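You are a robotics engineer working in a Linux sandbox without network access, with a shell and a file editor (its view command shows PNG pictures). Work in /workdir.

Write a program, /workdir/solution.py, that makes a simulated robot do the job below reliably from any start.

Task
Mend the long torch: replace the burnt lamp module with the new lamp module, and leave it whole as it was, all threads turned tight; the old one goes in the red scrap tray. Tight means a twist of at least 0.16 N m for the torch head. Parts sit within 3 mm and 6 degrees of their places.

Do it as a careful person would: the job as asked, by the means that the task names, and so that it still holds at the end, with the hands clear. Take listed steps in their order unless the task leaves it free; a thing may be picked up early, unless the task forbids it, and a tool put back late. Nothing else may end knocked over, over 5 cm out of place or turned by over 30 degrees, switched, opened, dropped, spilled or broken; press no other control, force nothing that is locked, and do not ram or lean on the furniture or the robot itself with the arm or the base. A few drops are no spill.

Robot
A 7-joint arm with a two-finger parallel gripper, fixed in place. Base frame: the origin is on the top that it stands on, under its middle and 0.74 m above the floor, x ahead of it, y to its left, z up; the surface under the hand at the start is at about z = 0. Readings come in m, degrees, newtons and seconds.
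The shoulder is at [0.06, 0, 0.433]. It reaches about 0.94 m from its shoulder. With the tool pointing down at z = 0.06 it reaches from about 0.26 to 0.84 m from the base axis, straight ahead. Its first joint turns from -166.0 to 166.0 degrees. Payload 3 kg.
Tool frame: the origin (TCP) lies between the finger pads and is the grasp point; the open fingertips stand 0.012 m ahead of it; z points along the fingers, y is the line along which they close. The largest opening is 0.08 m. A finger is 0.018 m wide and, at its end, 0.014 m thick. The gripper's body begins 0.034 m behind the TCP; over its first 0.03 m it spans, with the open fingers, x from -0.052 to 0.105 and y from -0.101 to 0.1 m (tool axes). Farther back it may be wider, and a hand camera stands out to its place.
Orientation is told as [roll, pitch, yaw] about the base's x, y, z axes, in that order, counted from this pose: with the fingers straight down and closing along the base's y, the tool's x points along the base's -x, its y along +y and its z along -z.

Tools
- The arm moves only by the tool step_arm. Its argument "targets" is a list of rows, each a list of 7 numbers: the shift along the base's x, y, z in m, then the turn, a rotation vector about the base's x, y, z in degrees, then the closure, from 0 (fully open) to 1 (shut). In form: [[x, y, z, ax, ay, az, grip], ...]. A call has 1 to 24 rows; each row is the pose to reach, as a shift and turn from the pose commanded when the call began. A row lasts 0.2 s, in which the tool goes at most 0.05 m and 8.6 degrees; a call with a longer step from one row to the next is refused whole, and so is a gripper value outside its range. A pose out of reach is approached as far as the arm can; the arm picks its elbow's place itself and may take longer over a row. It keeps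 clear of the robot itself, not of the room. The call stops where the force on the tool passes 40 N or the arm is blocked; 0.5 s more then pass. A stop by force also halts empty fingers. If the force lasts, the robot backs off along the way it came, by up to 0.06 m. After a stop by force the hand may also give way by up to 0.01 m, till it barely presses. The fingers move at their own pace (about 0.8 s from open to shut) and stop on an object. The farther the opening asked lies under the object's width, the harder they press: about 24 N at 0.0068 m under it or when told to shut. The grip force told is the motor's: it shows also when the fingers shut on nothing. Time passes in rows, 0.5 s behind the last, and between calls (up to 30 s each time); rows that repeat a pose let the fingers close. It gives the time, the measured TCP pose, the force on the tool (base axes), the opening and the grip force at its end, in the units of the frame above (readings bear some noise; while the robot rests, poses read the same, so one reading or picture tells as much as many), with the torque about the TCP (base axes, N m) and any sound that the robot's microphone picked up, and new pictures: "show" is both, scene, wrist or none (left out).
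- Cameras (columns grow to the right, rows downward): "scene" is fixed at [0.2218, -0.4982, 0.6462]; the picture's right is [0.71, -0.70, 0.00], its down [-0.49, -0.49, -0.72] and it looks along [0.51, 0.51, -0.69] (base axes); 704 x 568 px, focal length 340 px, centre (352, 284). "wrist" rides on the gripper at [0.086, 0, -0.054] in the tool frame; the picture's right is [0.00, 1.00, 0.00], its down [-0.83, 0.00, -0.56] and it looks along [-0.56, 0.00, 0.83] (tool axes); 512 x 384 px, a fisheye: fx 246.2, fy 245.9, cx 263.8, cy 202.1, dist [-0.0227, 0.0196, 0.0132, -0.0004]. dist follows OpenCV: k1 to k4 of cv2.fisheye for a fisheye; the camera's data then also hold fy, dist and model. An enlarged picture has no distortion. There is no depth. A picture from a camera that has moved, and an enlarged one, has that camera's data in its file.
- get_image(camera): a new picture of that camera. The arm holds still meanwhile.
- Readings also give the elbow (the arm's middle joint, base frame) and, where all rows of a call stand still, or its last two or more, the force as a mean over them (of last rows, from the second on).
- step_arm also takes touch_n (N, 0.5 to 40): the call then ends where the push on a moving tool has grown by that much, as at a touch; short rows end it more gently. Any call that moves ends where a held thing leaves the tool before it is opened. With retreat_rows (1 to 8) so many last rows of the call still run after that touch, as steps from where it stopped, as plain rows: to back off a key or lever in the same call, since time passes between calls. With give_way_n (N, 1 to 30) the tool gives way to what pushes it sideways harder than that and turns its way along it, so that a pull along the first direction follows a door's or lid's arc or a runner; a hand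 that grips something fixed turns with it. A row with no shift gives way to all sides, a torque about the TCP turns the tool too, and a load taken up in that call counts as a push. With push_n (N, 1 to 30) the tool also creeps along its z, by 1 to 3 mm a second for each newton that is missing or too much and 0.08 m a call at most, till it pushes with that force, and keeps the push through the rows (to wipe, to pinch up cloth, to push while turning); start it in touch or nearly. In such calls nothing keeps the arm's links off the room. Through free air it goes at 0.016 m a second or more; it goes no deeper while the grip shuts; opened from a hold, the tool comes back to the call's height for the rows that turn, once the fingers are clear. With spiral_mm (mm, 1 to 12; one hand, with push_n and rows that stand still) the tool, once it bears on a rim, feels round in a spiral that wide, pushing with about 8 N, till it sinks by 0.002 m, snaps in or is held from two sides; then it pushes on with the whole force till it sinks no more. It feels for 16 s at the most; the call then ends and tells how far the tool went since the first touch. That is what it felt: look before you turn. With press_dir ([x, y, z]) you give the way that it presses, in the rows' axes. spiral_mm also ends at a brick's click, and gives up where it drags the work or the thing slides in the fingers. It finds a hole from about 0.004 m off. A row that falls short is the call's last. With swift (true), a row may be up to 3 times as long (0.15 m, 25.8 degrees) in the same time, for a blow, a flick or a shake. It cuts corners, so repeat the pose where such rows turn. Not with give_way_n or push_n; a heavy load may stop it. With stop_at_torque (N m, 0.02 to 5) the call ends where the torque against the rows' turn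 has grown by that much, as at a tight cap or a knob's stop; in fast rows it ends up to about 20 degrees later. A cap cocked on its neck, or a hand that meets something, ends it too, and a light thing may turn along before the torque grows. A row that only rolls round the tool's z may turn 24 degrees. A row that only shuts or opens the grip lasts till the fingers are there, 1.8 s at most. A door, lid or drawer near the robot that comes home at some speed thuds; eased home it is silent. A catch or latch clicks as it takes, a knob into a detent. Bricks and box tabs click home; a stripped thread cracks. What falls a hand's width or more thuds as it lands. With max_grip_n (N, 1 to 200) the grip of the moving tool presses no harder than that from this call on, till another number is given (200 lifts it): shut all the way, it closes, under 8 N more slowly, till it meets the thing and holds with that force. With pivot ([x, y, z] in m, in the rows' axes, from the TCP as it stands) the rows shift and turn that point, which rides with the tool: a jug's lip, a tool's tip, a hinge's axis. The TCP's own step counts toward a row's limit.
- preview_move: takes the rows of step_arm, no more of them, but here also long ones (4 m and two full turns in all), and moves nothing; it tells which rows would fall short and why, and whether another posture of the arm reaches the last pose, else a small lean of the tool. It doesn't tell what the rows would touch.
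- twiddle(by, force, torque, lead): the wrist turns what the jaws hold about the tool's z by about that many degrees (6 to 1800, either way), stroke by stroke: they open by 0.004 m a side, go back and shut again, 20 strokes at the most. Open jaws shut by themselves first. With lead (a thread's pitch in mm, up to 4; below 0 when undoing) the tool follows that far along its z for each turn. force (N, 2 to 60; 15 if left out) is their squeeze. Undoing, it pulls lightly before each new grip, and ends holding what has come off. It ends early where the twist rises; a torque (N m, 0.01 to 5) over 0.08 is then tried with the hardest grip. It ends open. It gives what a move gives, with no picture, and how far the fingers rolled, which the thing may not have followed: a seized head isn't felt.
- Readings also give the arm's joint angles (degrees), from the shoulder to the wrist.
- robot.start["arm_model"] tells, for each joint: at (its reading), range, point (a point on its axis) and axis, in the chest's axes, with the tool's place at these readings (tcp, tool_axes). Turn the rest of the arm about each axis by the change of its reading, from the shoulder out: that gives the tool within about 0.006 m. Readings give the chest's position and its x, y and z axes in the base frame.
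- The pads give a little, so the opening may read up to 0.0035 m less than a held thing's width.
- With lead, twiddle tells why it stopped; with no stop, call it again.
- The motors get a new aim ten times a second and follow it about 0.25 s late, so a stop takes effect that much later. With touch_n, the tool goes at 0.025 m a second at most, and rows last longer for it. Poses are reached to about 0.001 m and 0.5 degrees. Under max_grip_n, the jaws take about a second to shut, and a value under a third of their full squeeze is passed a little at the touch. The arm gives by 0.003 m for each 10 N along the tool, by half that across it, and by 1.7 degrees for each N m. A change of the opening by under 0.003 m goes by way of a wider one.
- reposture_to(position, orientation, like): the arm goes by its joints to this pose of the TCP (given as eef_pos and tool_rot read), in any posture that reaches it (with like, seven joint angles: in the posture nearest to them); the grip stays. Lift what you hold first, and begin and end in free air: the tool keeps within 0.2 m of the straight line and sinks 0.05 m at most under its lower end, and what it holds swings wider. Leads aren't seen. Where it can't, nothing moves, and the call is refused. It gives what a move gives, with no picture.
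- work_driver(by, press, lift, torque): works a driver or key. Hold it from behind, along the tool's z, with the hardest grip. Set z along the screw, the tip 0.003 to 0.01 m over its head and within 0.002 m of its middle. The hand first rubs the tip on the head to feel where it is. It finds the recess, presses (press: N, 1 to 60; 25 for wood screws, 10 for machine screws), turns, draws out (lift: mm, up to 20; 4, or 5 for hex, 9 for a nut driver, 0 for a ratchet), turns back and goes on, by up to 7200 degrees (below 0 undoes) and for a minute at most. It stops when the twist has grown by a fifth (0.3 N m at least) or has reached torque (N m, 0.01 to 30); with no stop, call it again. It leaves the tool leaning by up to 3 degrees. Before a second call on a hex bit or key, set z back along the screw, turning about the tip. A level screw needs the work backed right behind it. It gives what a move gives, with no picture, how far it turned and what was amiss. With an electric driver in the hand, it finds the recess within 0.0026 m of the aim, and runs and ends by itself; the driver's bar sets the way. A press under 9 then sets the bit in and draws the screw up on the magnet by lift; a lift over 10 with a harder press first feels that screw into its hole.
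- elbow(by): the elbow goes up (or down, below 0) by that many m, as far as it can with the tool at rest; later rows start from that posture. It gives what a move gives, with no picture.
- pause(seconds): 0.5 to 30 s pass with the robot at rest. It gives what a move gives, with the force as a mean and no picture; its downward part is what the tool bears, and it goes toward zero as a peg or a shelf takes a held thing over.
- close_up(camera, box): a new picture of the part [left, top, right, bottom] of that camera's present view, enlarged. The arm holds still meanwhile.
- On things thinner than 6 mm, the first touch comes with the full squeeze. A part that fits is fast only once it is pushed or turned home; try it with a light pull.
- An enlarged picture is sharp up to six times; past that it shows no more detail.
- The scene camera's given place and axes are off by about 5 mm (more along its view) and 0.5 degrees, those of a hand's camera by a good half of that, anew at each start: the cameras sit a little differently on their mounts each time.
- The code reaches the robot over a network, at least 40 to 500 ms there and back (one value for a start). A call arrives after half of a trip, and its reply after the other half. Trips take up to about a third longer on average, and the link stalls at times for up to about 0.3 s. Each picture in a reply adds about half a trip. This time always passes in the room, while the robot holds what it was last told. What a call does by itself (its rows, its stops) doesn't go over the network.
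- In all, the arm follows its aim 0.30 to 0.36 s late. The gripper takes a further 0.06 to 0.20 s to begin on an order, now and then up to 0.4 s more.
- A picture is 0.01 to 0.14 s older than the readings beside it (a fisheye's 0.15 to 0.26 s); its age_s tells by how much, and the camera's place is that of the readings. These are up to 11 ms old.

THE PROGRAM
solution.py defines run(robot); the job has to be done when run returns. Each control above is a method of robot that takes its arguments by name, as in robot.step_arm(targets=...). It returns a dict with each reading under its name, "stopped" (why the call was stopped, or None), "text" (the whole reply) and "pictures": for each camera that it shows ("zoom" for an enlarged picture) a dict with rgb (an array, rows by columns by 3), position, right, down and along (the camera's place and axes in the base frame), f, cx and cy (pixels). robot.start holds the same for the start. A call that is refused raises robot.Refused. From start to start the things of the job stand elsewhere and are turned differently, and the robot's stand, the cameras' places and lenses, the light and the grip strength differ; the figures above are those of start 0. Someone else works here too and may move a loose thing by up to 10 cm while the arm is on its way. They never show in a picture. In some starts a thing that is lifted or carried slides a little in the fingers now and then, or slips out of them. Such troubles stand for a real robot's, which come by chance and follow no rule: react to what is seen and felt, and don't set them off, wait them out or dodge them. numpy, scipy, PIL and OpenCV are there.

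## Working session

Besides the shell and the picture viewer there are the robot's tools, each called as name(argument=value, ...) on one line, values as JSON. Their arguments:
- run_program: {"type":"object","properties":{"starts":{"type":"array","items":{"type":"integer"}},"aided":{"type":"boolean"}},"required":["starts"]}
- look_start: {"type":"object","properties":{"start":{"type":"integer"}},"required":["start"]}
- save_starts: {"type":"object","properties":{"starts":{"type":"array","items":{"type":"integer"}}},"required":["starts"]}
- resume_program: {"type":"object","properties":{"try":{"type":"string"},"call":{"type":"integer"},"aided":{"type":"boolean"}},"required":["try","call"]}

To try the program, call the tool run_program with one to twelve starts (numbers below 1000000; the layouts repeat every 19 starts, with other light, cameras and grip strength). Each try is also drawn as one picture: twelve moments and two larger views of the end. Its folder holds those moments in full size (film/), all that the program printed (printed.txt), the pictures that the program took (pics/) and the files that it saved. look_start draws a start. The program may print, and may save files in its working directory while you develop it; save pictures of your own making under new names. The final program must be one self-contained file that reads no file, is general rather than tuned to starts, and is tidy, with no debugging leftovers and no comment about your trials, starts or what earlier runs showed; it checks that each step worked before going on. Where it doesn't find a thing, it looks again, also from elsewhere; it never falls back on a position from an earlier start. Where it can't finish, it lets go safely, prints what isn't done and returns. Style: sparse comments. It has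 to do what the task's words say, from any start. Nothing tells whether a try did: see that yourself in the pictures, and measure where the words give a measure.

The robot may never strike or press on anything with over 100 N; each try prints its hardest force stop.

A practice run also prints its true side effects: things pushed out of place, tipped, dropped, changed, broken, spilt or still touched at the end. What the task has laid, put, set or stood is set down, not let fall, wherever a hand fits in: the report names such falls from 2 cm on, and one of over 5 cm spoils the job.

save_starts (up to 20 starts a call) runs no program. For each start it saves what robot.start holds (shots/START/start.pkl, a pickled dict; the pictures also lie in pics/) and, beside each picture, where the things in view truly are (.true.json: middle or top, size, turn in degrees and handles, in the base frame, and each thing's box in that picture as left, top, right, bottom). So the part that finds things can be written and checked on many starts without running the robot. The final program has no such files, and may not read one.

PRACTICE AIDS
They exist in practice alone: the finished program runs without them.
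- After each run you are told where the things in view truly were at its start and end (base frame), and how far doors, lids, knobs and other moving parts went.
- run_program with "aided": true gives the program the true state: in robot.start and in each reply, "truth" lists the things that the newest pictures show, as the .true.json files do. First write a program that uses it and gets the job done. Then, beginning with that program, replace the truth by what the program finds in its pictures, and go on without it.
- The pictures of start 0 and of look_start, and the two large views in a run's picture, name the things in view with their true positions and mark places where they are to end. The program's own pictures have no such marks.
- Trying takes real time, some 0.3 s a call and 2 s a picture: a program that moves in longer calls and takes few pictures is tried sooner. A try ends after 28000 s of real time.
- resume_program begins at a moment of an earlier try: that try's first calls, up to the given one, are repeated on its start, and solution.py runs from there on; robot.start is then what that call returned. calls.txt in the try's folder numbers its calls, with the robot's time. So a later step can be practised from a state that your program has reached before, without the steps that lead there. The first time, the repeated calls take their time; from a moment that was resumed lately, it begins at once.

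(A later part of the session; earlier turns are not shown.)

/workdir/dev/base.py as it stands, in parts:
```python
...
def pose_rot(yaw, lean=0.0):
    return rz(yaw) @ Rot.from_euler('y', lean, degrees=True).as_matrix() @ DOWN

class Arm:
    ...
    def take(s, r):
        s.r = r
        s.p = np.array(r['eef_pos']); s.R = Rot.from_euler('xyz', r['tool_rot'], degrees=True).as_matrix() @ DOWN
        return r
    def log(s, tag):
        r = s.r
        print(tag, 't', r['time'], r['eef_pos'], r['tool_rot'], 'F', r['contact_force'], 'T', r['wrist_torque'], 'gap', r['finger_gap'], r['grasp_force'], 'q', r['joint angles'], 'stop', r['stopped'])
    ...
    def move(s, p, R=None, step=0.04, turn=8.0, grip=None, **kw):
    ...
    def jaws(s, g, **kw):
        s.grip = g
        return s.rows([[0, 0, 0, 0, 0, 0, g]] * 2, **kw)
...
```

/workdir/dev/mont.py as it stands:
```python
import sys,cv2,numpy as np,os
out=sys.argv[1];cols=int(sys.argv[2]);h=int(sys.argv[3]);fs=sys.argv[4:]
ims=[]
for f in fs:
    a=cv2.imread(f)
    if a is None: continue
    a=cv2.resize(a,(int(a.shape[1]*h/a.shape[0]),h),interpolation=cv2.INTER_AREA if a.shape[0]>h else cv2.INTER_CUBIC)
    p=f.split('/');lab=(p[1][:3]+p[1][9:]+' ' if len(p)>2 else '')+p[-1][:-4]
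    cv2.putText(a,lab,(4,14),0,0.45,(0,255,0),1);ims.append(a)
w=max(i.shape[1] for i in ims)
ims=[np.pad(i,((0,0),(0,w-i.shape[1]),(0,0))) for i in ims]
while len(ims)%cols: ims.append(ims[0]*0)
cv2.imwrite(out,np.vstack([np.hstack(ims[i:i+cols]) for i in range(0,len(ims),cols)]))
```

View /workdir/v/m.png

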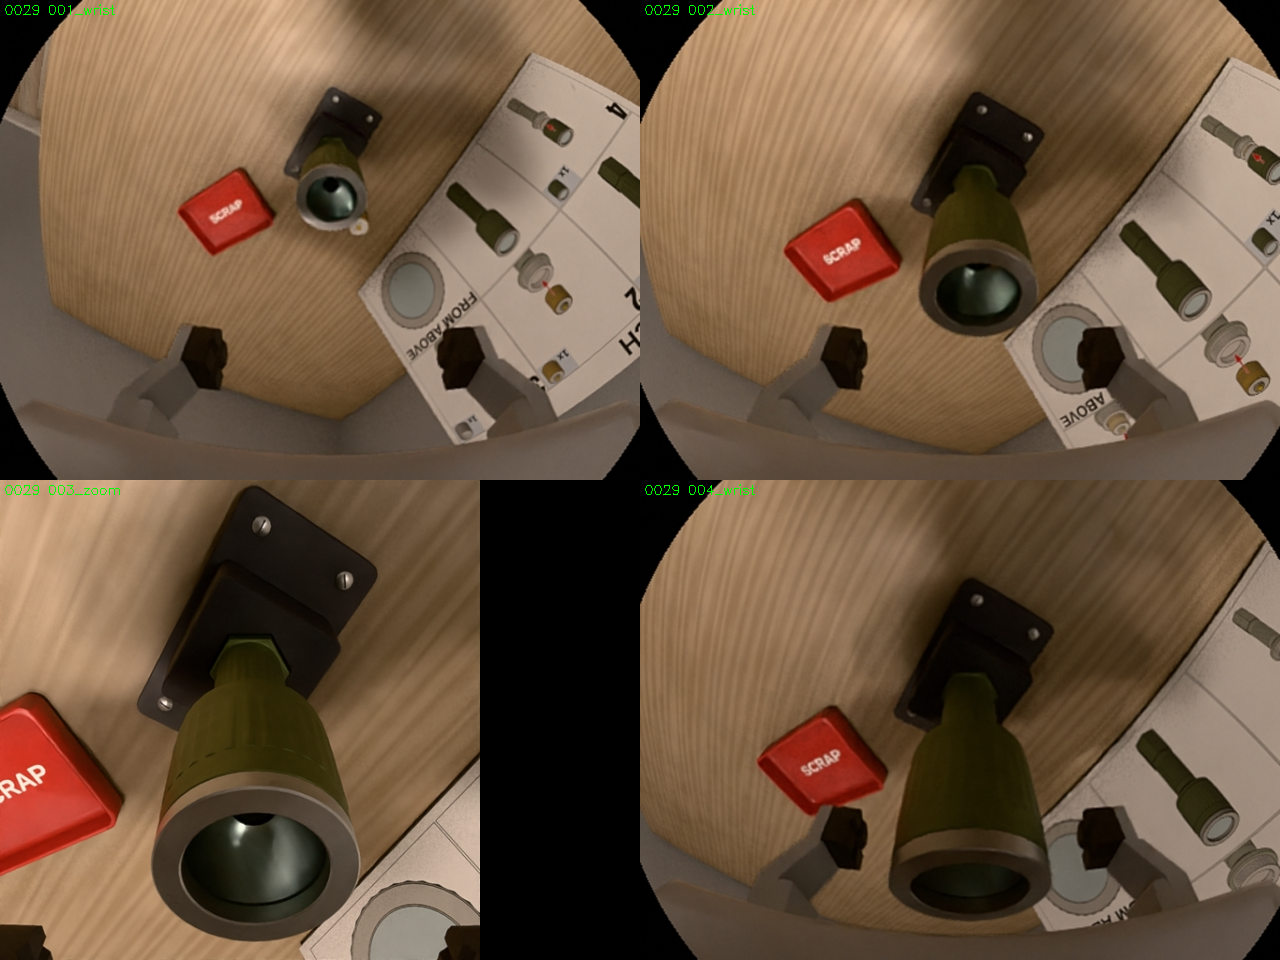

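```bash
cd /workdir; cat dev/base.py > solution.py; cat >> solution.py <<'EOF'

def st(r):
    return [(t['name'][:9], t['centre'], t['yaw'], t['tilt']) for t in r['truth'] if t['name'] in ('torch head', 'long torch body', 'reflector', 'burnt lamp module', 'lamp module')]

def run(robot):
    a = Arm(robot); a.grip = 1
    T = np.array([0.384, 0.22]); M = np.array([0.456, 0.301]); TR = np.array([0.53, 0.142])
    H = np.array([0.42, 0.03]); F = np.array([0.33, 0.06])
    yaw = 30
    def go(xy, z, y=yaw, **kw): return a.move([xy[0], xy[1], z], pose_rot(y), **kw)
    def zoom(box=(164, 100, 364, 300)): robot.close_up(camera='wrist', box=list(box))
    go(T, 0.26, 100); a.log('up'); go(H, 0.26); a.log('over')
    go(H, 0.06); a.log('low')
    go(H, 0.02, step=0.003, touch_n=3, show='wrist'); a.log('touch'); print(a.r['text'][-300:])
    a.jaws(0); go(H, 0.13, show='wrist'); print(st(a.r)); zoom()
    go(H, 0.26); go(T, 0.24); go(T, 0.20, show='wrist'); zoom()
    go(T, 0.150, step=0.02); go(T, 0.150); a.jaws(1, max_grip_n=15, show='wrist'); a.log('refl')
    go(T, 0.19, step=0.005, show='both'); a.log('refl up'); print(st(a.r))
    go(T, 0.24); go(F, 0.24); go(F, 0.04); go(F, 0.0, step=0.003, touch_n=3); a.log('touch')
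    a.jaws(0); go(F, 0.10, show='wrist'); print(st(a.r)); zoom()
    go(F, 0.24); go(T, 0.24); go(T, 0.18, show='wrist'); zoom()
    go(T, 0.138, step=0.02); go(T, 0.138); a.jaws(1, max_grip_n=15, show='wrist'); a.log('mod')
    go(T, 0.142, step=0.001); a.log('mod up'); print(st(a.r))
    go(T, 0.17, step=0.004, show='both'); a.log('mod up'); print(st(a.r))
    go(T, 0.22); go(TR, 0.22); go(TR, 0.05); go(TR, 0.0, step=0.003, touch_n=3); a.log('touch')
    a.jaws(0.4); go(TR, 0.10, show='wrist'); print(st(a.r)); zoom()
    go(TR, 0.22, grip=0); go(T, 0.22); go(T, 0.17, show='wrist'); zoom()
    go(T + [0.07, 0.04], 0.17, show='wrist'); zoom((164, 0, 364, 200))
    go(M, 0.22); go(M, 0.22, 138); go(M, 0.08, 138, show='wrist'); zoom(); a.log('new')
EOF
python3 dev/mont.py v/m.png 2 560 runs/004_start9/pics/065_*.png
```

```text
(no output)
```

View /workdir/v/m.png

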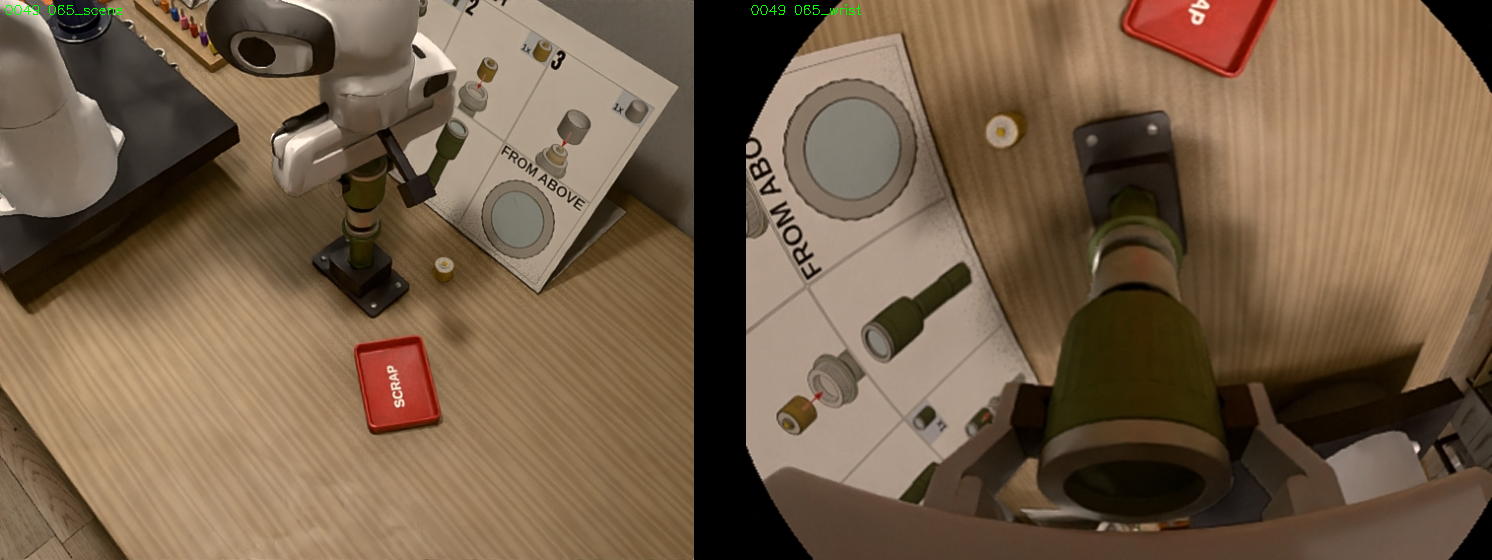

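resume_program(try="004_start9", call=49, aided=true)

```text
start 9: the program ran to its end; ended at 181 s after 48 calls; force stops 1, the hardest at 40 N; side effects: torch body is still touched; picture: runs/005_start9/film.png
truly, at the start (base frame, m): lamp module middle [0.456, 0.301, 0.012], turned 18.0 degrees; reflector middle [0.384, 0.22, 0.146], turned 0.0 degrees; torch head middle [0.384, 0.22, 0.14], turned 0.0 degrees; burnt lamp module middle [0.384, 0.22, 0.128], turned 0.0 degrees; scrap tray top [0.53, 0.142, 0.004], turned 147.0 degrees; long torch body middle [0.384, 0.22, 0.066], turned 0.0 degrees; red scrap tray middle [0.53, 0.142, 0.011], turned 147.0 degrees; leaflet middle [0.35, 0.461, 0.133], turned 1.0 degrees
truly, at the end (base frame, m): lamp module middle [0.456, 0.301, 0.012], turned 18.0 degrees; reflector middle [0.331, 0.059, 0.014], turned 4.0 degrees; torch head middle [0.421, 0.03, 0.028], turned 44.0 degrees; burnt lamp module middle [0.531, 0.143, 0.016], turned 3.0 degrees; scrap tray top [0.53, 0.142, 0.004], turned 147.0 degrees; long torch body middle [0.384, 0.22, 0.066], turned 3.0 degrees; leaflet middle [0.35, 0.461, 0.133], turned 1.0 degrees; red scrap tray middle [0.53, 0.142, 0.011], turned 147.0 degrees
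8], 44.0, 0), ('burnt lam', [0.384, 0.22, 0.128], 3.0, 0), ('long torc', [0.384, 0.22, 0.066], 3.0, 0)]
touch t 137.3 [0.331, 0.0594, 0.0177] [0.0, 0.3, 29.8] F [0.7, 0.0, 0.0] T [-0.01, -0.02, 0.01] gap 0.0375 14.1 q [-107.1, -50.5, 147.0, 149.2, 118.3, 28.6, -100.9] stop stopped in row 9: the force on the tool changed by as much as was asked; the commanded pose now lies on the row's line, as far along as the tool got
[('lamp modu', [0.456, 0.301, 0.012], 18.0, 0), ('reflector', [0.331, 0.059, 0.014], 4.0, 0), ('torch hea', [0.421, 0.03, 0.028], 44.0, 0), ('burnt lam', [0.384, 0.22, 0.128], 3.0, 0), ('long torc', [0.384, 0.22, 0.066], 3.0, 0)]
mod t 152.4 [0.3839, 0.2203, 0.1376] [0.0, 0.1, 29.8] F [0.3, -0.1, 0.1] T [0.02, 0.02, -0.02] gap 0.0254 13.0 q [-73.9, -37.1, 122.3, 148.5, 74.3, 32.0, -47.0] stop None
mod up t 154.3 [0.3836, 0.2206, 0.1418] [0.0, 0.0, 30.3] F [1.4, 0.4, -0.7] T [-0.02, 0.0, 0.0] gap 0.0254 12.9 q [-72.9, -36.4, 121.2, 148.9, 73.2, 32.0, -46.6] stop None
[('lamp modu', [0.456, 0.301, 0.012], 18.0, 0), ('reflector', [0.331, 0.059, 0.014], 4.0, 0), ('torch hea', [0.421, 0.03, 0.028], 44.0, 0), ('burnt lam', [0.384, 0.221, 0.133], 3.0, 0), ('long torc', [0.384, 0.22, 0.066], 3.0, 0)]
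mod up t 156.8 [0.3844, 0.2196, 0.1695] [0.0, 0.0, 29.8] F [-0.6, -0.2, -0.9] T [0.03, -0.05, -0.02] gap 0.0254 13.4 q [-66.6, -33.1, 113.2, 151.0, 66.5, 33.2, -41.8] stop None
[('lamp modu', [0.456, 0.301, 0.012], 18.0, 0), ('reflector', [0.331, 0.059, 0.014], 4.0, 0), ('torch hea', [0.421, 0.03, 0.028], 44.0, 0), ('burnt lam', [0.384, 0.22, 0.16], 3.0, 0), ('long torc', [0.384, 0.22, 0.066], 3.0, 0)]
touch t 164.6 [0.5307, 0.1426, 0.0253] [-0.2, -0.2, 29.9] F [-0.3, 0.9, 0.6] T [-0.01, 0.01, 0.0] gap 0.0253 13.2 q [-113.5, -58.3, 140.4, 122.3, 80.3, 33.1, -65.2] stop stopped in row 11: the force on the tool changed by as much as was asked; the commanded pose now lies on the row's line, as far along as the tool got
[('lamp modu', [0.456, 0.301, 0.012], 18.0, 0), ('reflector', [0.331, 0.059, 0.014], 4.0, 0), ('torch hea', [0.421, 0.03, 0.028], 44.0, 0), ('burnt lam', [0.531, 0.143, 0.016], 3.0, 0), ('long torc', [0.384, 0.22, 0.066], 3.0, 0)]
new t 180.6 [0.4551, 0.3017, 0.0883] [0.9, -0.2, 138.2] F [0.7, -1.0, 1.2] T [-0.01, 0.03, -0.04] gap 0.08 0.1 q [-101.4, -42.2, 145.9, 128.5, 56.8, 27.1, -140.3] stop stopped in row 4: the force on the tool passed its limit at 40 N (the readings are from after the stop); the commanded pose is now the measured one
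```

```bash
cd /workdir; cut -c1-230 runs/005_start9/printed.txt | head -22; python3 dev/mont.py v/m.png 4 480 runs/005_start9/pics/*zoom.png; python3 dev/mont.py v/m2.png 4 360 $(ls runs/005_start9/pics/*wrist.png | tail -14)
```

```text
up t 104.0 [0.3848, 0.2202, 0.2608] [0.0, -0.3, 100.5] F [0.2, 0.2, -1.0] T [0.0, 0.02, -0.02] gap 0.0475 27.9 q [-29.7, -18.4, 68.9, 155.9, 31.6, 35.0, -89.0] stop None
over t 106.8 [0.4179, 0.0303, 0.2599] [-0.3, -0.1, 29.7] F [-0.1, 0.0, -0.6] T [-0.03, -0.01, 0.03] gap 0.0475 27.6 q [-52.2, -25.5, 65.0, 161.1, 39.8, 37.1, -52.7] stop None
low t 109.3 [0.4212, 0.0285, 0.0596] [0.2, 0.1, 29.7] F [-0.2, 0.5, -1.2] T [0.0, 0.02, -0.03] gap 0.0477 28.1 q [-124.4, -41.1, 146.7, 144.5, 91.1, 21.3, -91.8] stop None
touch t 112.2 [0.421, 0.0305, 0.0349] [-0.2, 0.1, 30.2] F [-0.3, -0.5, 1.2] T [0.02, -0.02, -0.05] gap 0.0477 27.6 q [-118.6, -49.4, 143.2, 141.6, 98.8, 27.2, -94.7] stop stopped in row 11: the force on the tool changed by as much
ow a turn about the tool's z of: [210.0, -120.0]
chest position: [0.0001, 0.0, 0.4328]
chest axes: [[1.0, 0.0, 0.0], [0.0, 1.0, 0.0], [0.0, 0.0, 1.0]]
stopped in row 11: the force on the tool changed by as much as was asked; the commanded pose now lies on the row's line, as far along as the tool got
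[('lamp modu', [0.456, 0.301, 0.012], 18.0, 0), ('reflector', [0.384, 0.22, 0.146], 3.0, 0), ('torch hea', [0.421, 0.03, 0.028], 44.0, 0), ('burnt lam', [0.384, 0.22, 0.128], 3.0, 0), ('long torc', [0.384, 0.22, 0.066], 3.0, 0)]
refl t 126.2 [0.3835, 0.2203, 0.15] [-0.2, 0.0, 29.8] F [0.0, -0.4, 0.0] T [0.01, -0.04, 0.04] gap 0.0375 14.3 q [-69.4, -37.4, 117.6, 149.4, 73.0, 34.0, -45.6] stop None
refl up t 128.9 [0.3836, 0.2196, 0.1906] [0.3, 0.2, 29.8] F [-0.3, 0.2, -0.5] T [0.02, -0.03, 0.02] gap 0.0375 13.8 q [-59.5, -33.2, 105.0, 152.1, 63.6, 36.7, -39.8] stop None
[('lamp modu', [0.456, 0.301, 0.012], 18.0, 0), ('reflector', [0.384, 0.22, 0.187], 3.0, 1), ('torch hea', [0.421, 0.03, 0.028], 44.0, 0), ('burnt lam', [0.384, 0.22, 0.128], 3.0, 0), ('long torc', [0.384, 0.22, 0.066], 3.0, 0)]
touch t 137.3 [0.331, 0.0594, 0.0177] [0.0, 0.3, 29.8] F [0.7, 0.0, 0.0] T [-0.01, -0.02, 0.01] gap 0.0375 14.1 q [-107.1, -50.5, 147.0, 149.2, 118.3, 28.6, -100.9] stop stopped in row 9: the force on the tool changed by as much a
[('lamp modu', [0.456, 0.301, 0.012], 18.0, 0), ('reflector', [0.331, 0.059, 0.014], 4.0, 0), ('torch hea', [0.421, 0.03, 0.028], 44.0, 0), ('burnt lam', [0.384, 0.22, 0.128], 3.0, 0), ('long torc', [0.384, 0.22, 0.066], 3.0, 0)]
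mod t 152.4 [0.3839, 0.2203, 0.1376] [0.0, 0.1, 29.8] F [0.3, -0.1, 0.1] T [0.02, 0.02, -0.02] gap 0.0254 13.0 q [-73.9, -37.1, 122.3, 148.5, 74.3, 32.0, -47.0] stop None
mod up t 154.3 [0.3836, 0.2206, 0.1418] [0.0, 0.0, 30.3] F [1.4, 0.4, -0.7] T [-0.02, 0.0, 0.0] gap 0.0254 12.9 q [-72.9, -36.4, 121.2, 148.9, 73.2, 32.0, -46.6] stop None
[('lamp modu', [0.456, 0.301, 0.012], 18.0, 0), ('reflector', [0.331, 0.059, 0.014], 4.0, 0), ('torch hea', [0.421, 0.03, 0.028], 44.0, 0), ('burnt lam', [0.384, 0.221, 0.133], 3.0, 0), ('long torc', [0.384, 0.22, 0.066], 3.0, 0)]
mod up t 156.8 [0.3844, 0.2196, 0.1695] [0.0, 0.0, 29.8] F [-0.6, -0.2, -0.9] T [0.03, -0.05, -0.02] gap 0.0254 13.4 q [-66.6, -33.1, 113.2, 151.0, 66.5, 33.2, -41.8] stop None
[('lamp modu', [0.456, 0.301, 0.012], 18.0, 0), ('reflector', [0.331, 0.059, 0.014], 4.0, 0), ('torch hea', [0.421, 0.03, 0.028], 44.0, 0), ('burnt lam', [0.384, 0.22, 0.16], 3.0, 0), ('long torc', [0.384, 0.22, 0.066], 3.0, 0)]
touch t 164.6 [0.5307, 0.1426, 0.0253] [-0.2, -0.2, 29.9] F [-0.3, 0.9, 0.6] T [-0.01, 0.01, 0.0] gap 0.0253 13.2 q [-113.5, -58.3, 140.4, 122.3, 80.3, 33.1, -65.2] stop stopped in row 11: the force on the tool changed by as much 
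[('lamp modu', [0.456, 0.301, 0.012], 18.0, 0), ('reflector', [0.331, 0.059, 0.014], 4.0, 0), ('torch hea', [0.421, 0.03, 0.028], 44.0, 0), ('burnt lam', [0.531, 0.143, 0.016], 3.0, 0), ('long torc', [0.384, 0.22, 0.066], 3.0, 0)]
new t 180.6 [0.4551, 0.3017, 0.0883] [0.9, -0.2, 138.2] F [0.7, -1.0, 1.2] T [-0.01, 0.03, -0.04] gap 0.08 0.1 q [-101.4, -42.2, 145.9, 128.5, 56.8, 27.1, -140.3] stop stopped in row 4: the force on the tool passed its limit at 40
```

View /workdir/v/m.png

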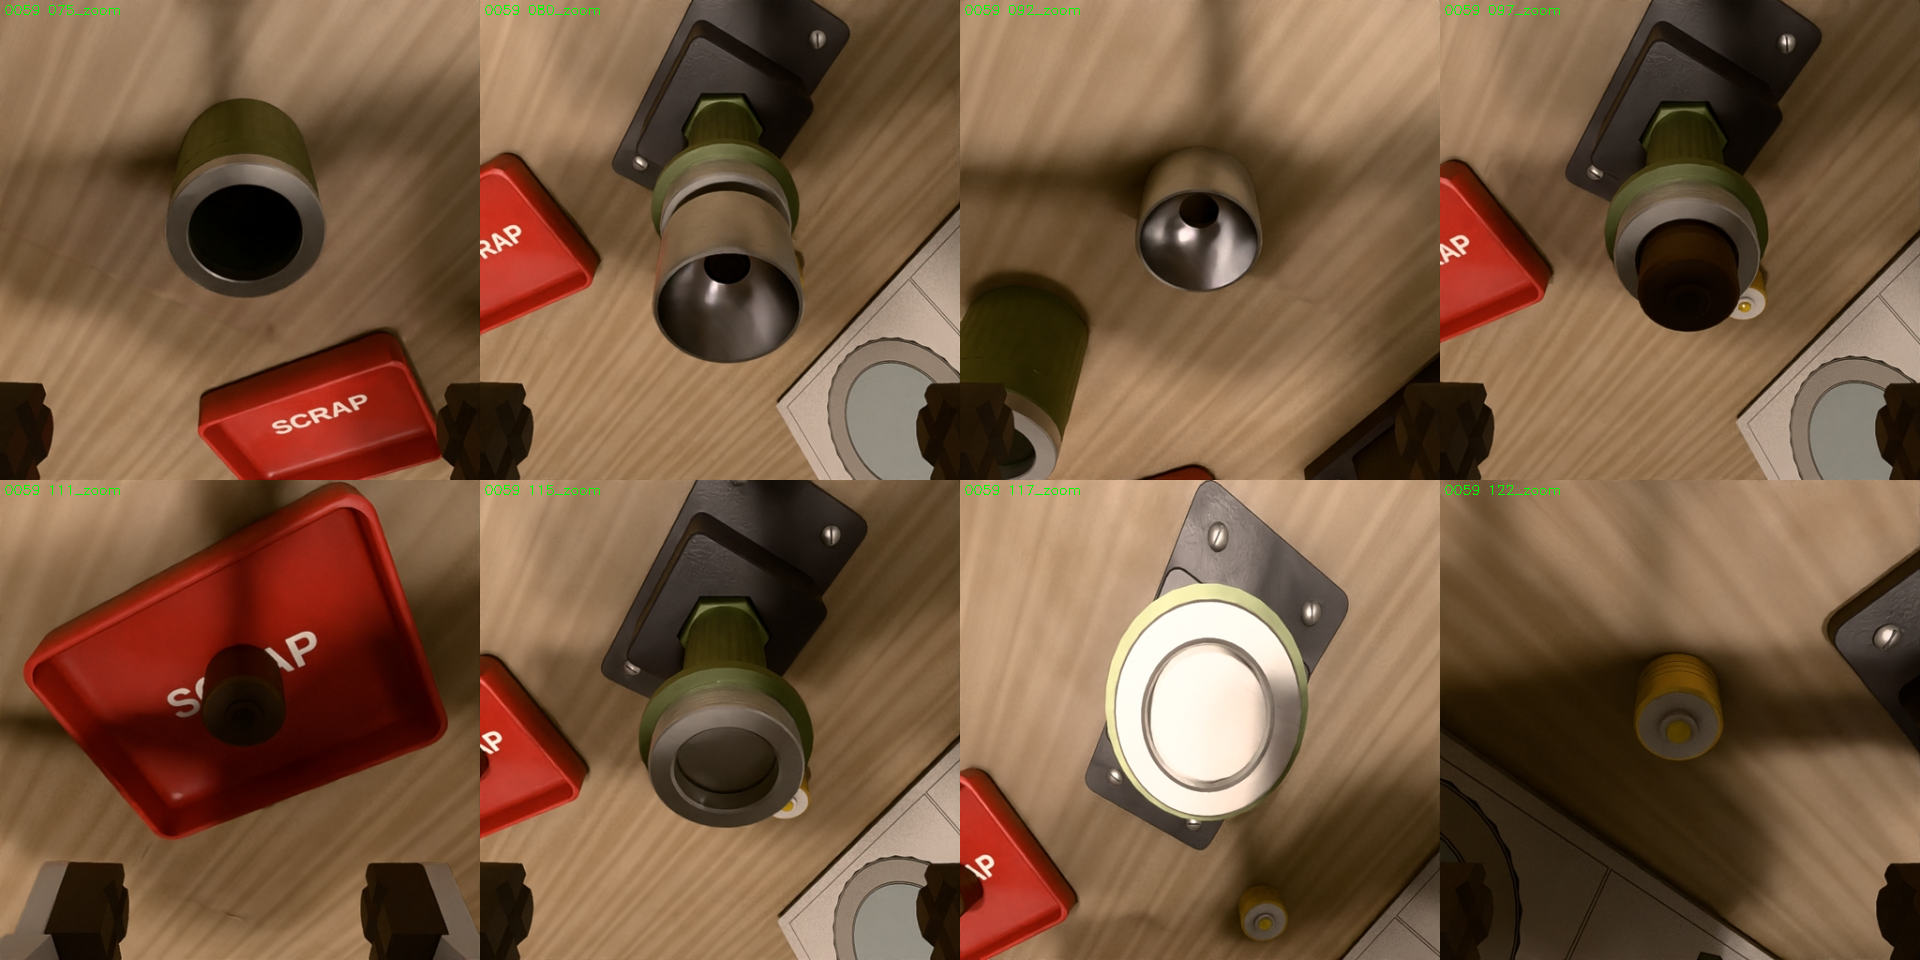

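View /workdir/v/m2.png

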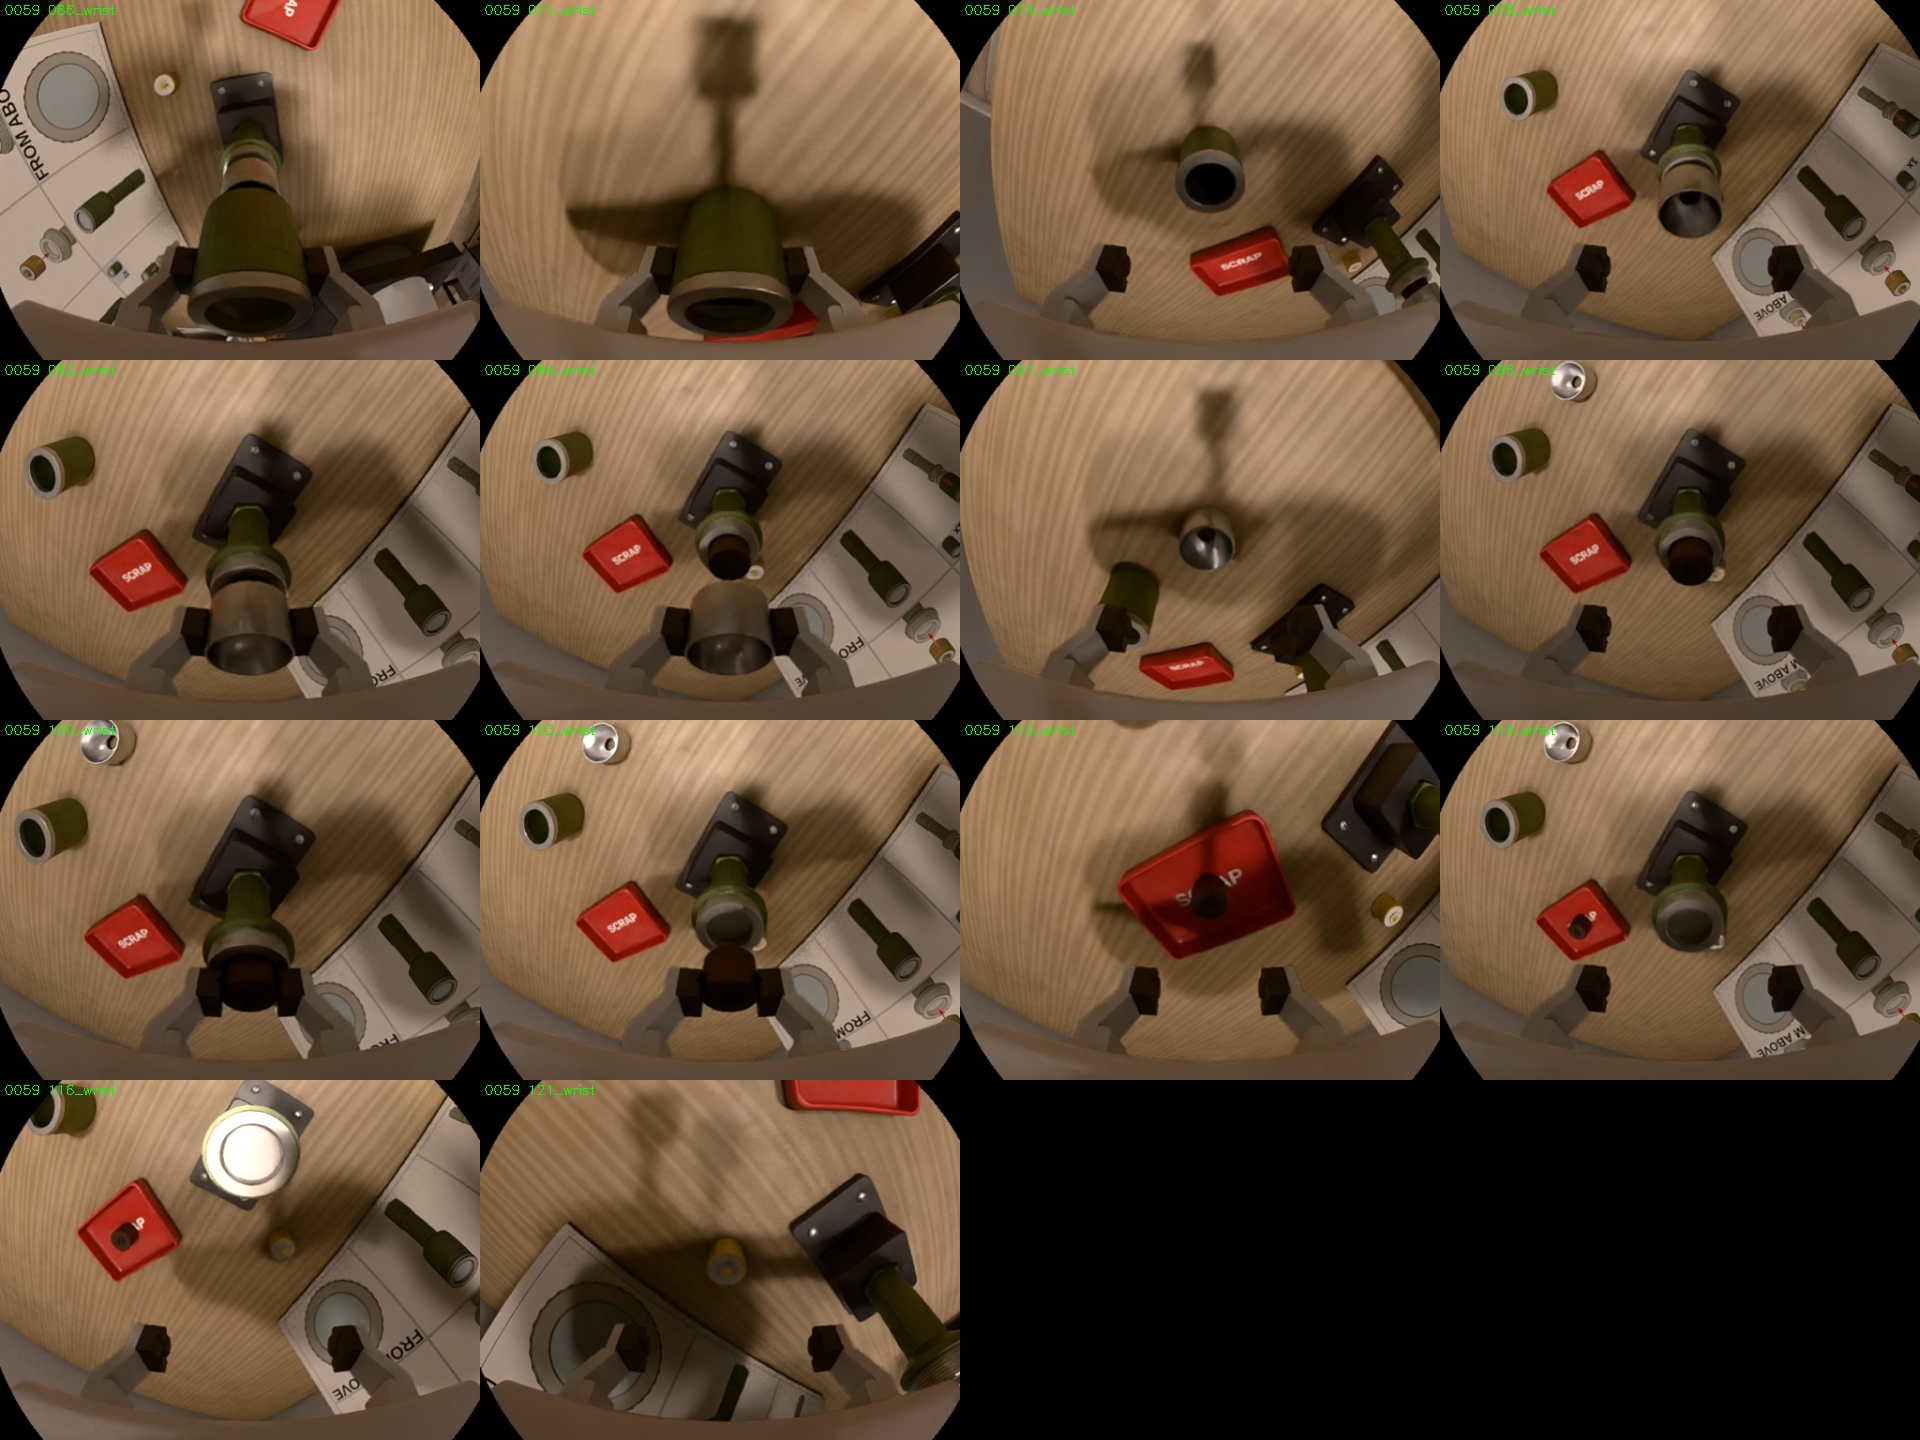

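```bash
cd /workdir; cat > dev/cam.py <<'EOF'
import numpy as np, cv2, json, pickle
def load(path):
    c=json.load(open(path[:-4]+'.json')); c['rgb']=cv2.imread(path)[:,:,::-1].copy()
    for k in ('position','right','down','along'): c[k]=np.array(c[k])
    return c
def proj(c,P):
    d=np.asarray(P,float)-c['position']; x,y,z=d@c['right'],d@c['down'],d@c['along']
    if 'dist' in c:
        r=np.hypot(x,y)+1e-9; t=np.arctan2(r,z); k=c['dist']; td=t*(1+k[0]*t**2+k[1]*t**4+k[2]*t**6+k[3]*t**8)
        return np.stack([c['cx']+c['f']*td*x/r,c['cy']+c['fy']*td*y/r],-1)
    z=np.where(z>1e-3,z,1e-3)
    return np.stack([c['cx']+c['f']*x/z,c['cy']+c['f']*y/z],-1)
def ray(c,u,v):
    x=(u-c['cx'])/c['f'];y=(v-c['cy'])/c.get('fy',c['f'])
    if 'dist' in c:
        td=np.hypot(x,y);t=td;k=c['dist']
        for _ in range(10): t=td/(1+k[0]*t**2+k[1]*t**4+k[2]*t**6+k[3]*t**8)
        s=np.tan(t)/td;x*=s;y*=s
    return x*c['right']+y*c['down']+c['along']
def hit(c,u,v,z):
    r=ray(c,u,v);return c['position']+r*(z-c['position'][2])/r[2]
def ortho(c,cx,cy,half,res,z):
    g=np.arange(-half,half,res);X,Y=np.meshgrid(cx+g,cy-g)
    uv=proj(c,np.stack([X,Y,X*0+z],-1)).astype(np.float32)
    return cv2.remap(c['rgb'],uv[...,0],uv[...,1],cv2.INTER_LINEAR)
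EOF
python3 - <<'EOF'
import sys;sys.path.insert(0,'/workdir/dev')
from cam import *
for s in range(19):
    d=pickle.load(open(f'/workdir/shots/{s}/start.pkl','rb'));m=d['arm_model']
    print(s,d['chest position'],m['point'][0],m['at'],m['range'][6],d['finger_gap'],d['pictures']['wrist']['dist'][0],d['pictures']['wrist']['cx'])
def L(s): return load(f'/workdir/shots/{s}/pics/000_scene.png')
c=L(17);print('plate17',[hit(c,u-1408,v-568,0.1).round(3) for u,v in [(1521,975),(1664,937),(1648,858)]])
c=L(13);print('plate13',[hit(c,u-704,v,0.1).round(3) for u,v in [(890,287),(884,505)]])
c=L(5);print('plate5',[hit(c,u-1408,v-568,0.1).round(3) for u,v in [(1562,668),(1594,925),(1527,695)]])
c=L(8);print('plate8',[hit(c,u-1408,v,0.1).round(3) for u,v in [(1503,355),(1751,250),(1465,162)]])
c=L(4);print('plate4',[hit(c,u-704,v-568,0.1).round(3) for u,v in [(1001,1015),(790,883)]])
c=L(4);print('leaf4',[hit(c,u-704,v-568,z).round(3) for u,v,z in [(855,865,0),(1106,790,0),(770,687,.265),(1083,605,.265)]])
c=L(15);print('leaf15',[hit(c,u,v-568,z).round(3) for u,v,z in [(254,746,0),(541,832,0),(629,634,.265)]])
c=L(3);print('leaf3',[hit(c,u,v-568,z).round(3) for u,v,z in [(287,762,0),(507,846,0),(313,609,.265),(571,700,.265)]])
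c=L(16);print('holder16',[hit(c,u-704,v-568,0.008).round(3) for u,v in [(927,905),(1020,906),(1020,857)]])
c=L(13);print('table13',[hit(c,u-704,v,0).round(3) for u,v in [(1381,484),(1320,55),(890,497)]])
c=L(7);print('table7',[hit(c,u-704,v,0).round(3) for u,v in [(1401,450),(800,528)]])
c=load('/workdir/runs/005_start9/pics/115_zoom.png')
ims=[ortho(c,.384,.22,.07,.00025,z) for z in (.008,.04,.124)]
cv2.imwrite('/workdir/v/m.png',np.hstack(ims)[:,:,::-1])
EOF
python3 -c "import torch" ; python3 -c "import sklearn"; python3 -c "import matplotlib"
```

```text
0 [0.0003, 0.0001, 0.433] [0.06, 0.0, 0.0] [9.07, -22.72, 1.33, 157.93, 0.73, 44.79, 9.79] [-209.0, 119.0] 0.0797 -0.0227 263.8
1 [-0.0001, 0.0, 0.4331] [0.06, 0.0, 0.0] [9.05, -17.18, 1.74, 145.44, 0.65, 51.73, 10.32] [-209.0, 119.0] 0.0797 -0.0227 263.8
2 [0.0001, 0.0, 0.4329] [0.06, 0.0, 0.0] [62.7, -2.88, 1.94, 133.16, 0.13, 49.71, 64.59] [-209.0, 119.0] 0.0802 -0.0227 263.8
3 [-0.0, 0.0, 0.433] [0.06, 0.0, 0.0] [0.33, -14.31, 1.9, 147.8, 0.65, 46.5, 1.75] [-209.0, 119.0] 0.0799 -0.0227 263.8
4 [0.0, 0.0, 0.4328] [0.06, 0.0, 0.0] [13.62, -12.89, 2.14, 148.07, 0.68, 44.82, 15.22] [-209.0, 119.0] 0.0802 -0.0227 263.8
5 [-0.0002, 0.0, 0.433] [0.06, 0.0, 0.0] [110.45, -9.62, 4.74, 146.17, 1.15, 43.42, 114.27] [-209.0, 119.0] 0.08 -0.0227 263.8
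6 [0.0001, -0.0001, 0.4331] [0.06, 0.0, 0.0] [2.19, -19.41, 1.19, 151.46, 0.54, 47.96, 2.98] [-209.0, 119.0] 0.0801 -0.0227 263.8
7 [0.0, -0.0, 0.433] [0.06, 0.0, 0.0] [17.72, -10.52, 0.02, 149.07, -0.13, 41.42, 17.88] [-209.0, 119.0] 0.0801 -0.0227 263.8
8 [-0.0, 0.0, 0.4332] [0.06, 0.0, 0.0] [-101.85, -22.32, -0.49, 151.03, -0.24, 51.29, -102.16] [-209.0, 119.0] 0.0799 -0.0227 263.8
9 [0.0001, 0.0, 0.4328] [0.06, 0.0, 0.0] [21.64, -26.74, 0.78, 155.19, 0.45, 51.55, 22.08] [-209.0, 119.0] 0.0802 -0.0227 263.8
10 [-0.0001, 0.0001, 0.4329] [0.06, 0.0, 0.0] [43.61, -26.85, 0.91, 151.45, 0.5, 55.39, 44.16] [-209.0, 119.0] 0.0801 -0.0227 263.8
11 [-0.0001, 0.0, 0.433] [0.06, 0.0, 0.0] [-51.0, 0.16, -1.58, 129.92, 0.0, 49.92, -52.59] [-209.0, 119.0] 0.0801 -0.0227 263.8
12 [-0.0001, -0.0002, 0.4331] [0.06, 0.0, 0.0] [-101.99, -7.95, -0.16, 137.42, -0.04, 50.53, -102.15] [-209.0, 119.0] 0.0801 -0.0227 263.8
13 [0.0002, 0.0, 0.433] [0.06, 0.0, 0.0] [31.2, -8.87, 3.13, 131.58, 0.57, 57.27, 34.0] [-209.0, 119.0] 0.0798 -0.0227 263.8
14 [0.0001, 0.0001, 0.4331] [0.06, 0.0, 0.0] [33.36, 3.73, 0.4, 134.32, -0.04, 41.96, 33.82] [-209.0, 119.0] 0.0799 -0.0227 263.8
15 [-0.0002, 0.0001, 0.433] [0.06, 0.0, 0.0] [47.31, -2.16, 1.16, 140.71, 0.06, 41.45, 48.44] [-209.0, 119.0] 0.08 -0.0227 263.8
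16 [-0.0, -0.0001, 0.433] [0.06, 0.0, 0.0] [-37.76, -15.86, -0.16, 152.47, -0.07, 43.4, -37.87] [-209.0, 119.0] 0.0797 -0.0227 263.8
17 [0.0, -0.0001, 0.4331] [0.06, 0.0, 0.0] [9.47, -16.25, 2.15, 139.47, 0.72, 56.78, 11.17] [-209.0, 119.0] 0.0802 -0.0227 263.8
18 [0.0001, 0.0002, 0.4331] [0.06, 0.0, 0.0] [26.26, -9.83, 3.15, 137.31, 0.68, 52.5, 28.96] [-209.0, 119.0] 0.0798 -0.0227 263.8
plate17 [array([-0.185, -0.111,  0.1  ]), array([ 0.156, -0.146,  0.1  ]), array([0.16 , 0.193, 0.1  ])]
plate13 [array([0.152, 0.22 , 0.1  ]), array([ 0.155, -0.118,  0.1  ])]
plate5 [array([-0.197,  0.209,  0.1  ]), array([0.155, 0.212, 0.1  ]), array([-0.164,  0.161,  0.1  ])]
plate8 [array([-0.185, -0.172,  0.1  ]), array([ 0.142, -0.138,  0.1  ]), array([-0.169,  0.163,  0.1  ])]
plate4 [array([ 0.134, -0.134,  0.1  ]), array([0.132, 0.212, 0.1  ])]
leaf4 [array([0.214, 0.199, 0.   ]), array([ 0.531, -0.07 ,  0.   ]), array([0.31 , 0.312, 0.265]), array([0.627, 0.042, 0.265])]
leaf15 [array([0.442, 0.416, 0.   ]), array([0.867, 0.426, 0.   ]), array([0.862, 0.571, 0.265])]
leaf3 [array([0.283, 0.429, 0.   ]), array([0.706, 0.419, 0.   ]), array([0.288, 0.573, 0.265]), array([0.709, 0.563, 0.265])]
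holder16 [array([ 0.173, -0.271,  0.008]), array([ 0.174, -0.394,  0.008]), array([ 0.24 , -0.391,  0.008])]
table13 [array([ 0.935, -0.104,  0.   ]), array([0.942, 0.699, 0.   ]), array([ 0.143, -0.102,  0.   ])]
table7 [array([ 0.624, -0.762,  0.   ]), array([-0.007, -0.13 ,  0.   ])]Traceback (most recent call last):
  File "<string>", line 1, in <module>
    import torch
ModuleNotFoundError: No module named 'torch'
Traceback (most recent call last):
  File "<string>", line 1, in <module>
    import sklearn
ModuleNotFoundError: No module named 'sklearn'
Traceback (most recent call last):
  File "<string>", line 1, in <module>
    import matplotlib
ModuleNotFoundError: No module named 'matplotlib'
```

View /workdir/v/m.png

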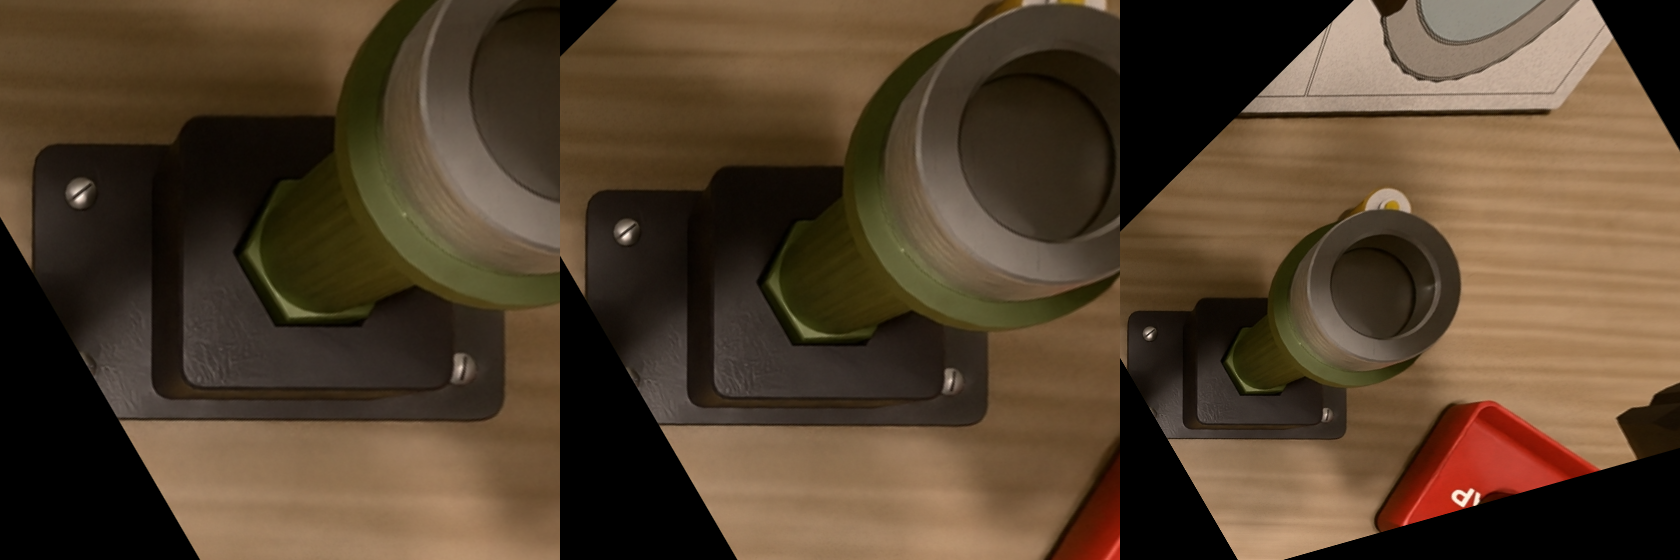

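```bash
cd /workdir; cat dev/base.py > solution.py; cat >> solution.py <<'EOF'

def run(robot):
    a = Arm(robot)
    T = np.array([0.384, 0.22])
    def go(xy, z, y, **kw): return a.move([xy[0], xy[1], z], pose_rot(y), **kw)
    c = robot.start['pictures']['scene']
    P = c['position'] + 0.72 * c['along']
    print(P)
    go(P, 0.32, 40); a.log('a')
    ya = math.degrees(math.atan2(c['along'][1], c['along'][0]))
    el = math.degrees(math.asin(-c['along'][2]))
    R = Rot.from_rotvec(c['right'] * -el, degrees=True).as_matrix()
    for y in (ya - 90, ya - 180):
        a.move(P, R @ pose_rot(y), show='scene'); a.move(P, R @ pose_rot(y)); a.log('side')
        robot.close_up(camera='scene', box=[130, 0, 580, 360])
    go([0.45, 0.05], 0.30, 0); a.log('back')
    go([0.45, 0.05], 0.20, 150); a.log('turned')
    r = a.take(robot.elbow(by=0.2)); a.log('elbow'); print(r['text'][-200:])
    go([0.45, 0.05], 0.20, 30); a.log('turned back')
    r = a.take(robot.reposture_to(position=a.r['eef_pos'], orientation=a.r['tool_rot'], like=[7, 5, 0, 156, 0, 18, -23])); a.log('reposture'); print(r['text'][-200:])
    r = a.take(robot.reposture_to(position=[0.384, 0.10, 0.25], orientation=[0, 0, 90], like=[17, -5, 0, 160, 0, 25, -73])); a.log('reposture'); print(r['text'][-200:])
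    for z in (0.11, 0.08, 0.05):
        go([0.384, 0.12], z, 90); go([0.384, 0.12], z, 90)
        go([0.384, 0.19], z, 90, step=0.003, touch_n=2.5, show='scene'); a.log('touch')
        go([0.384, 0.12], z, 90)
EOF
```

```text
(no output)
```

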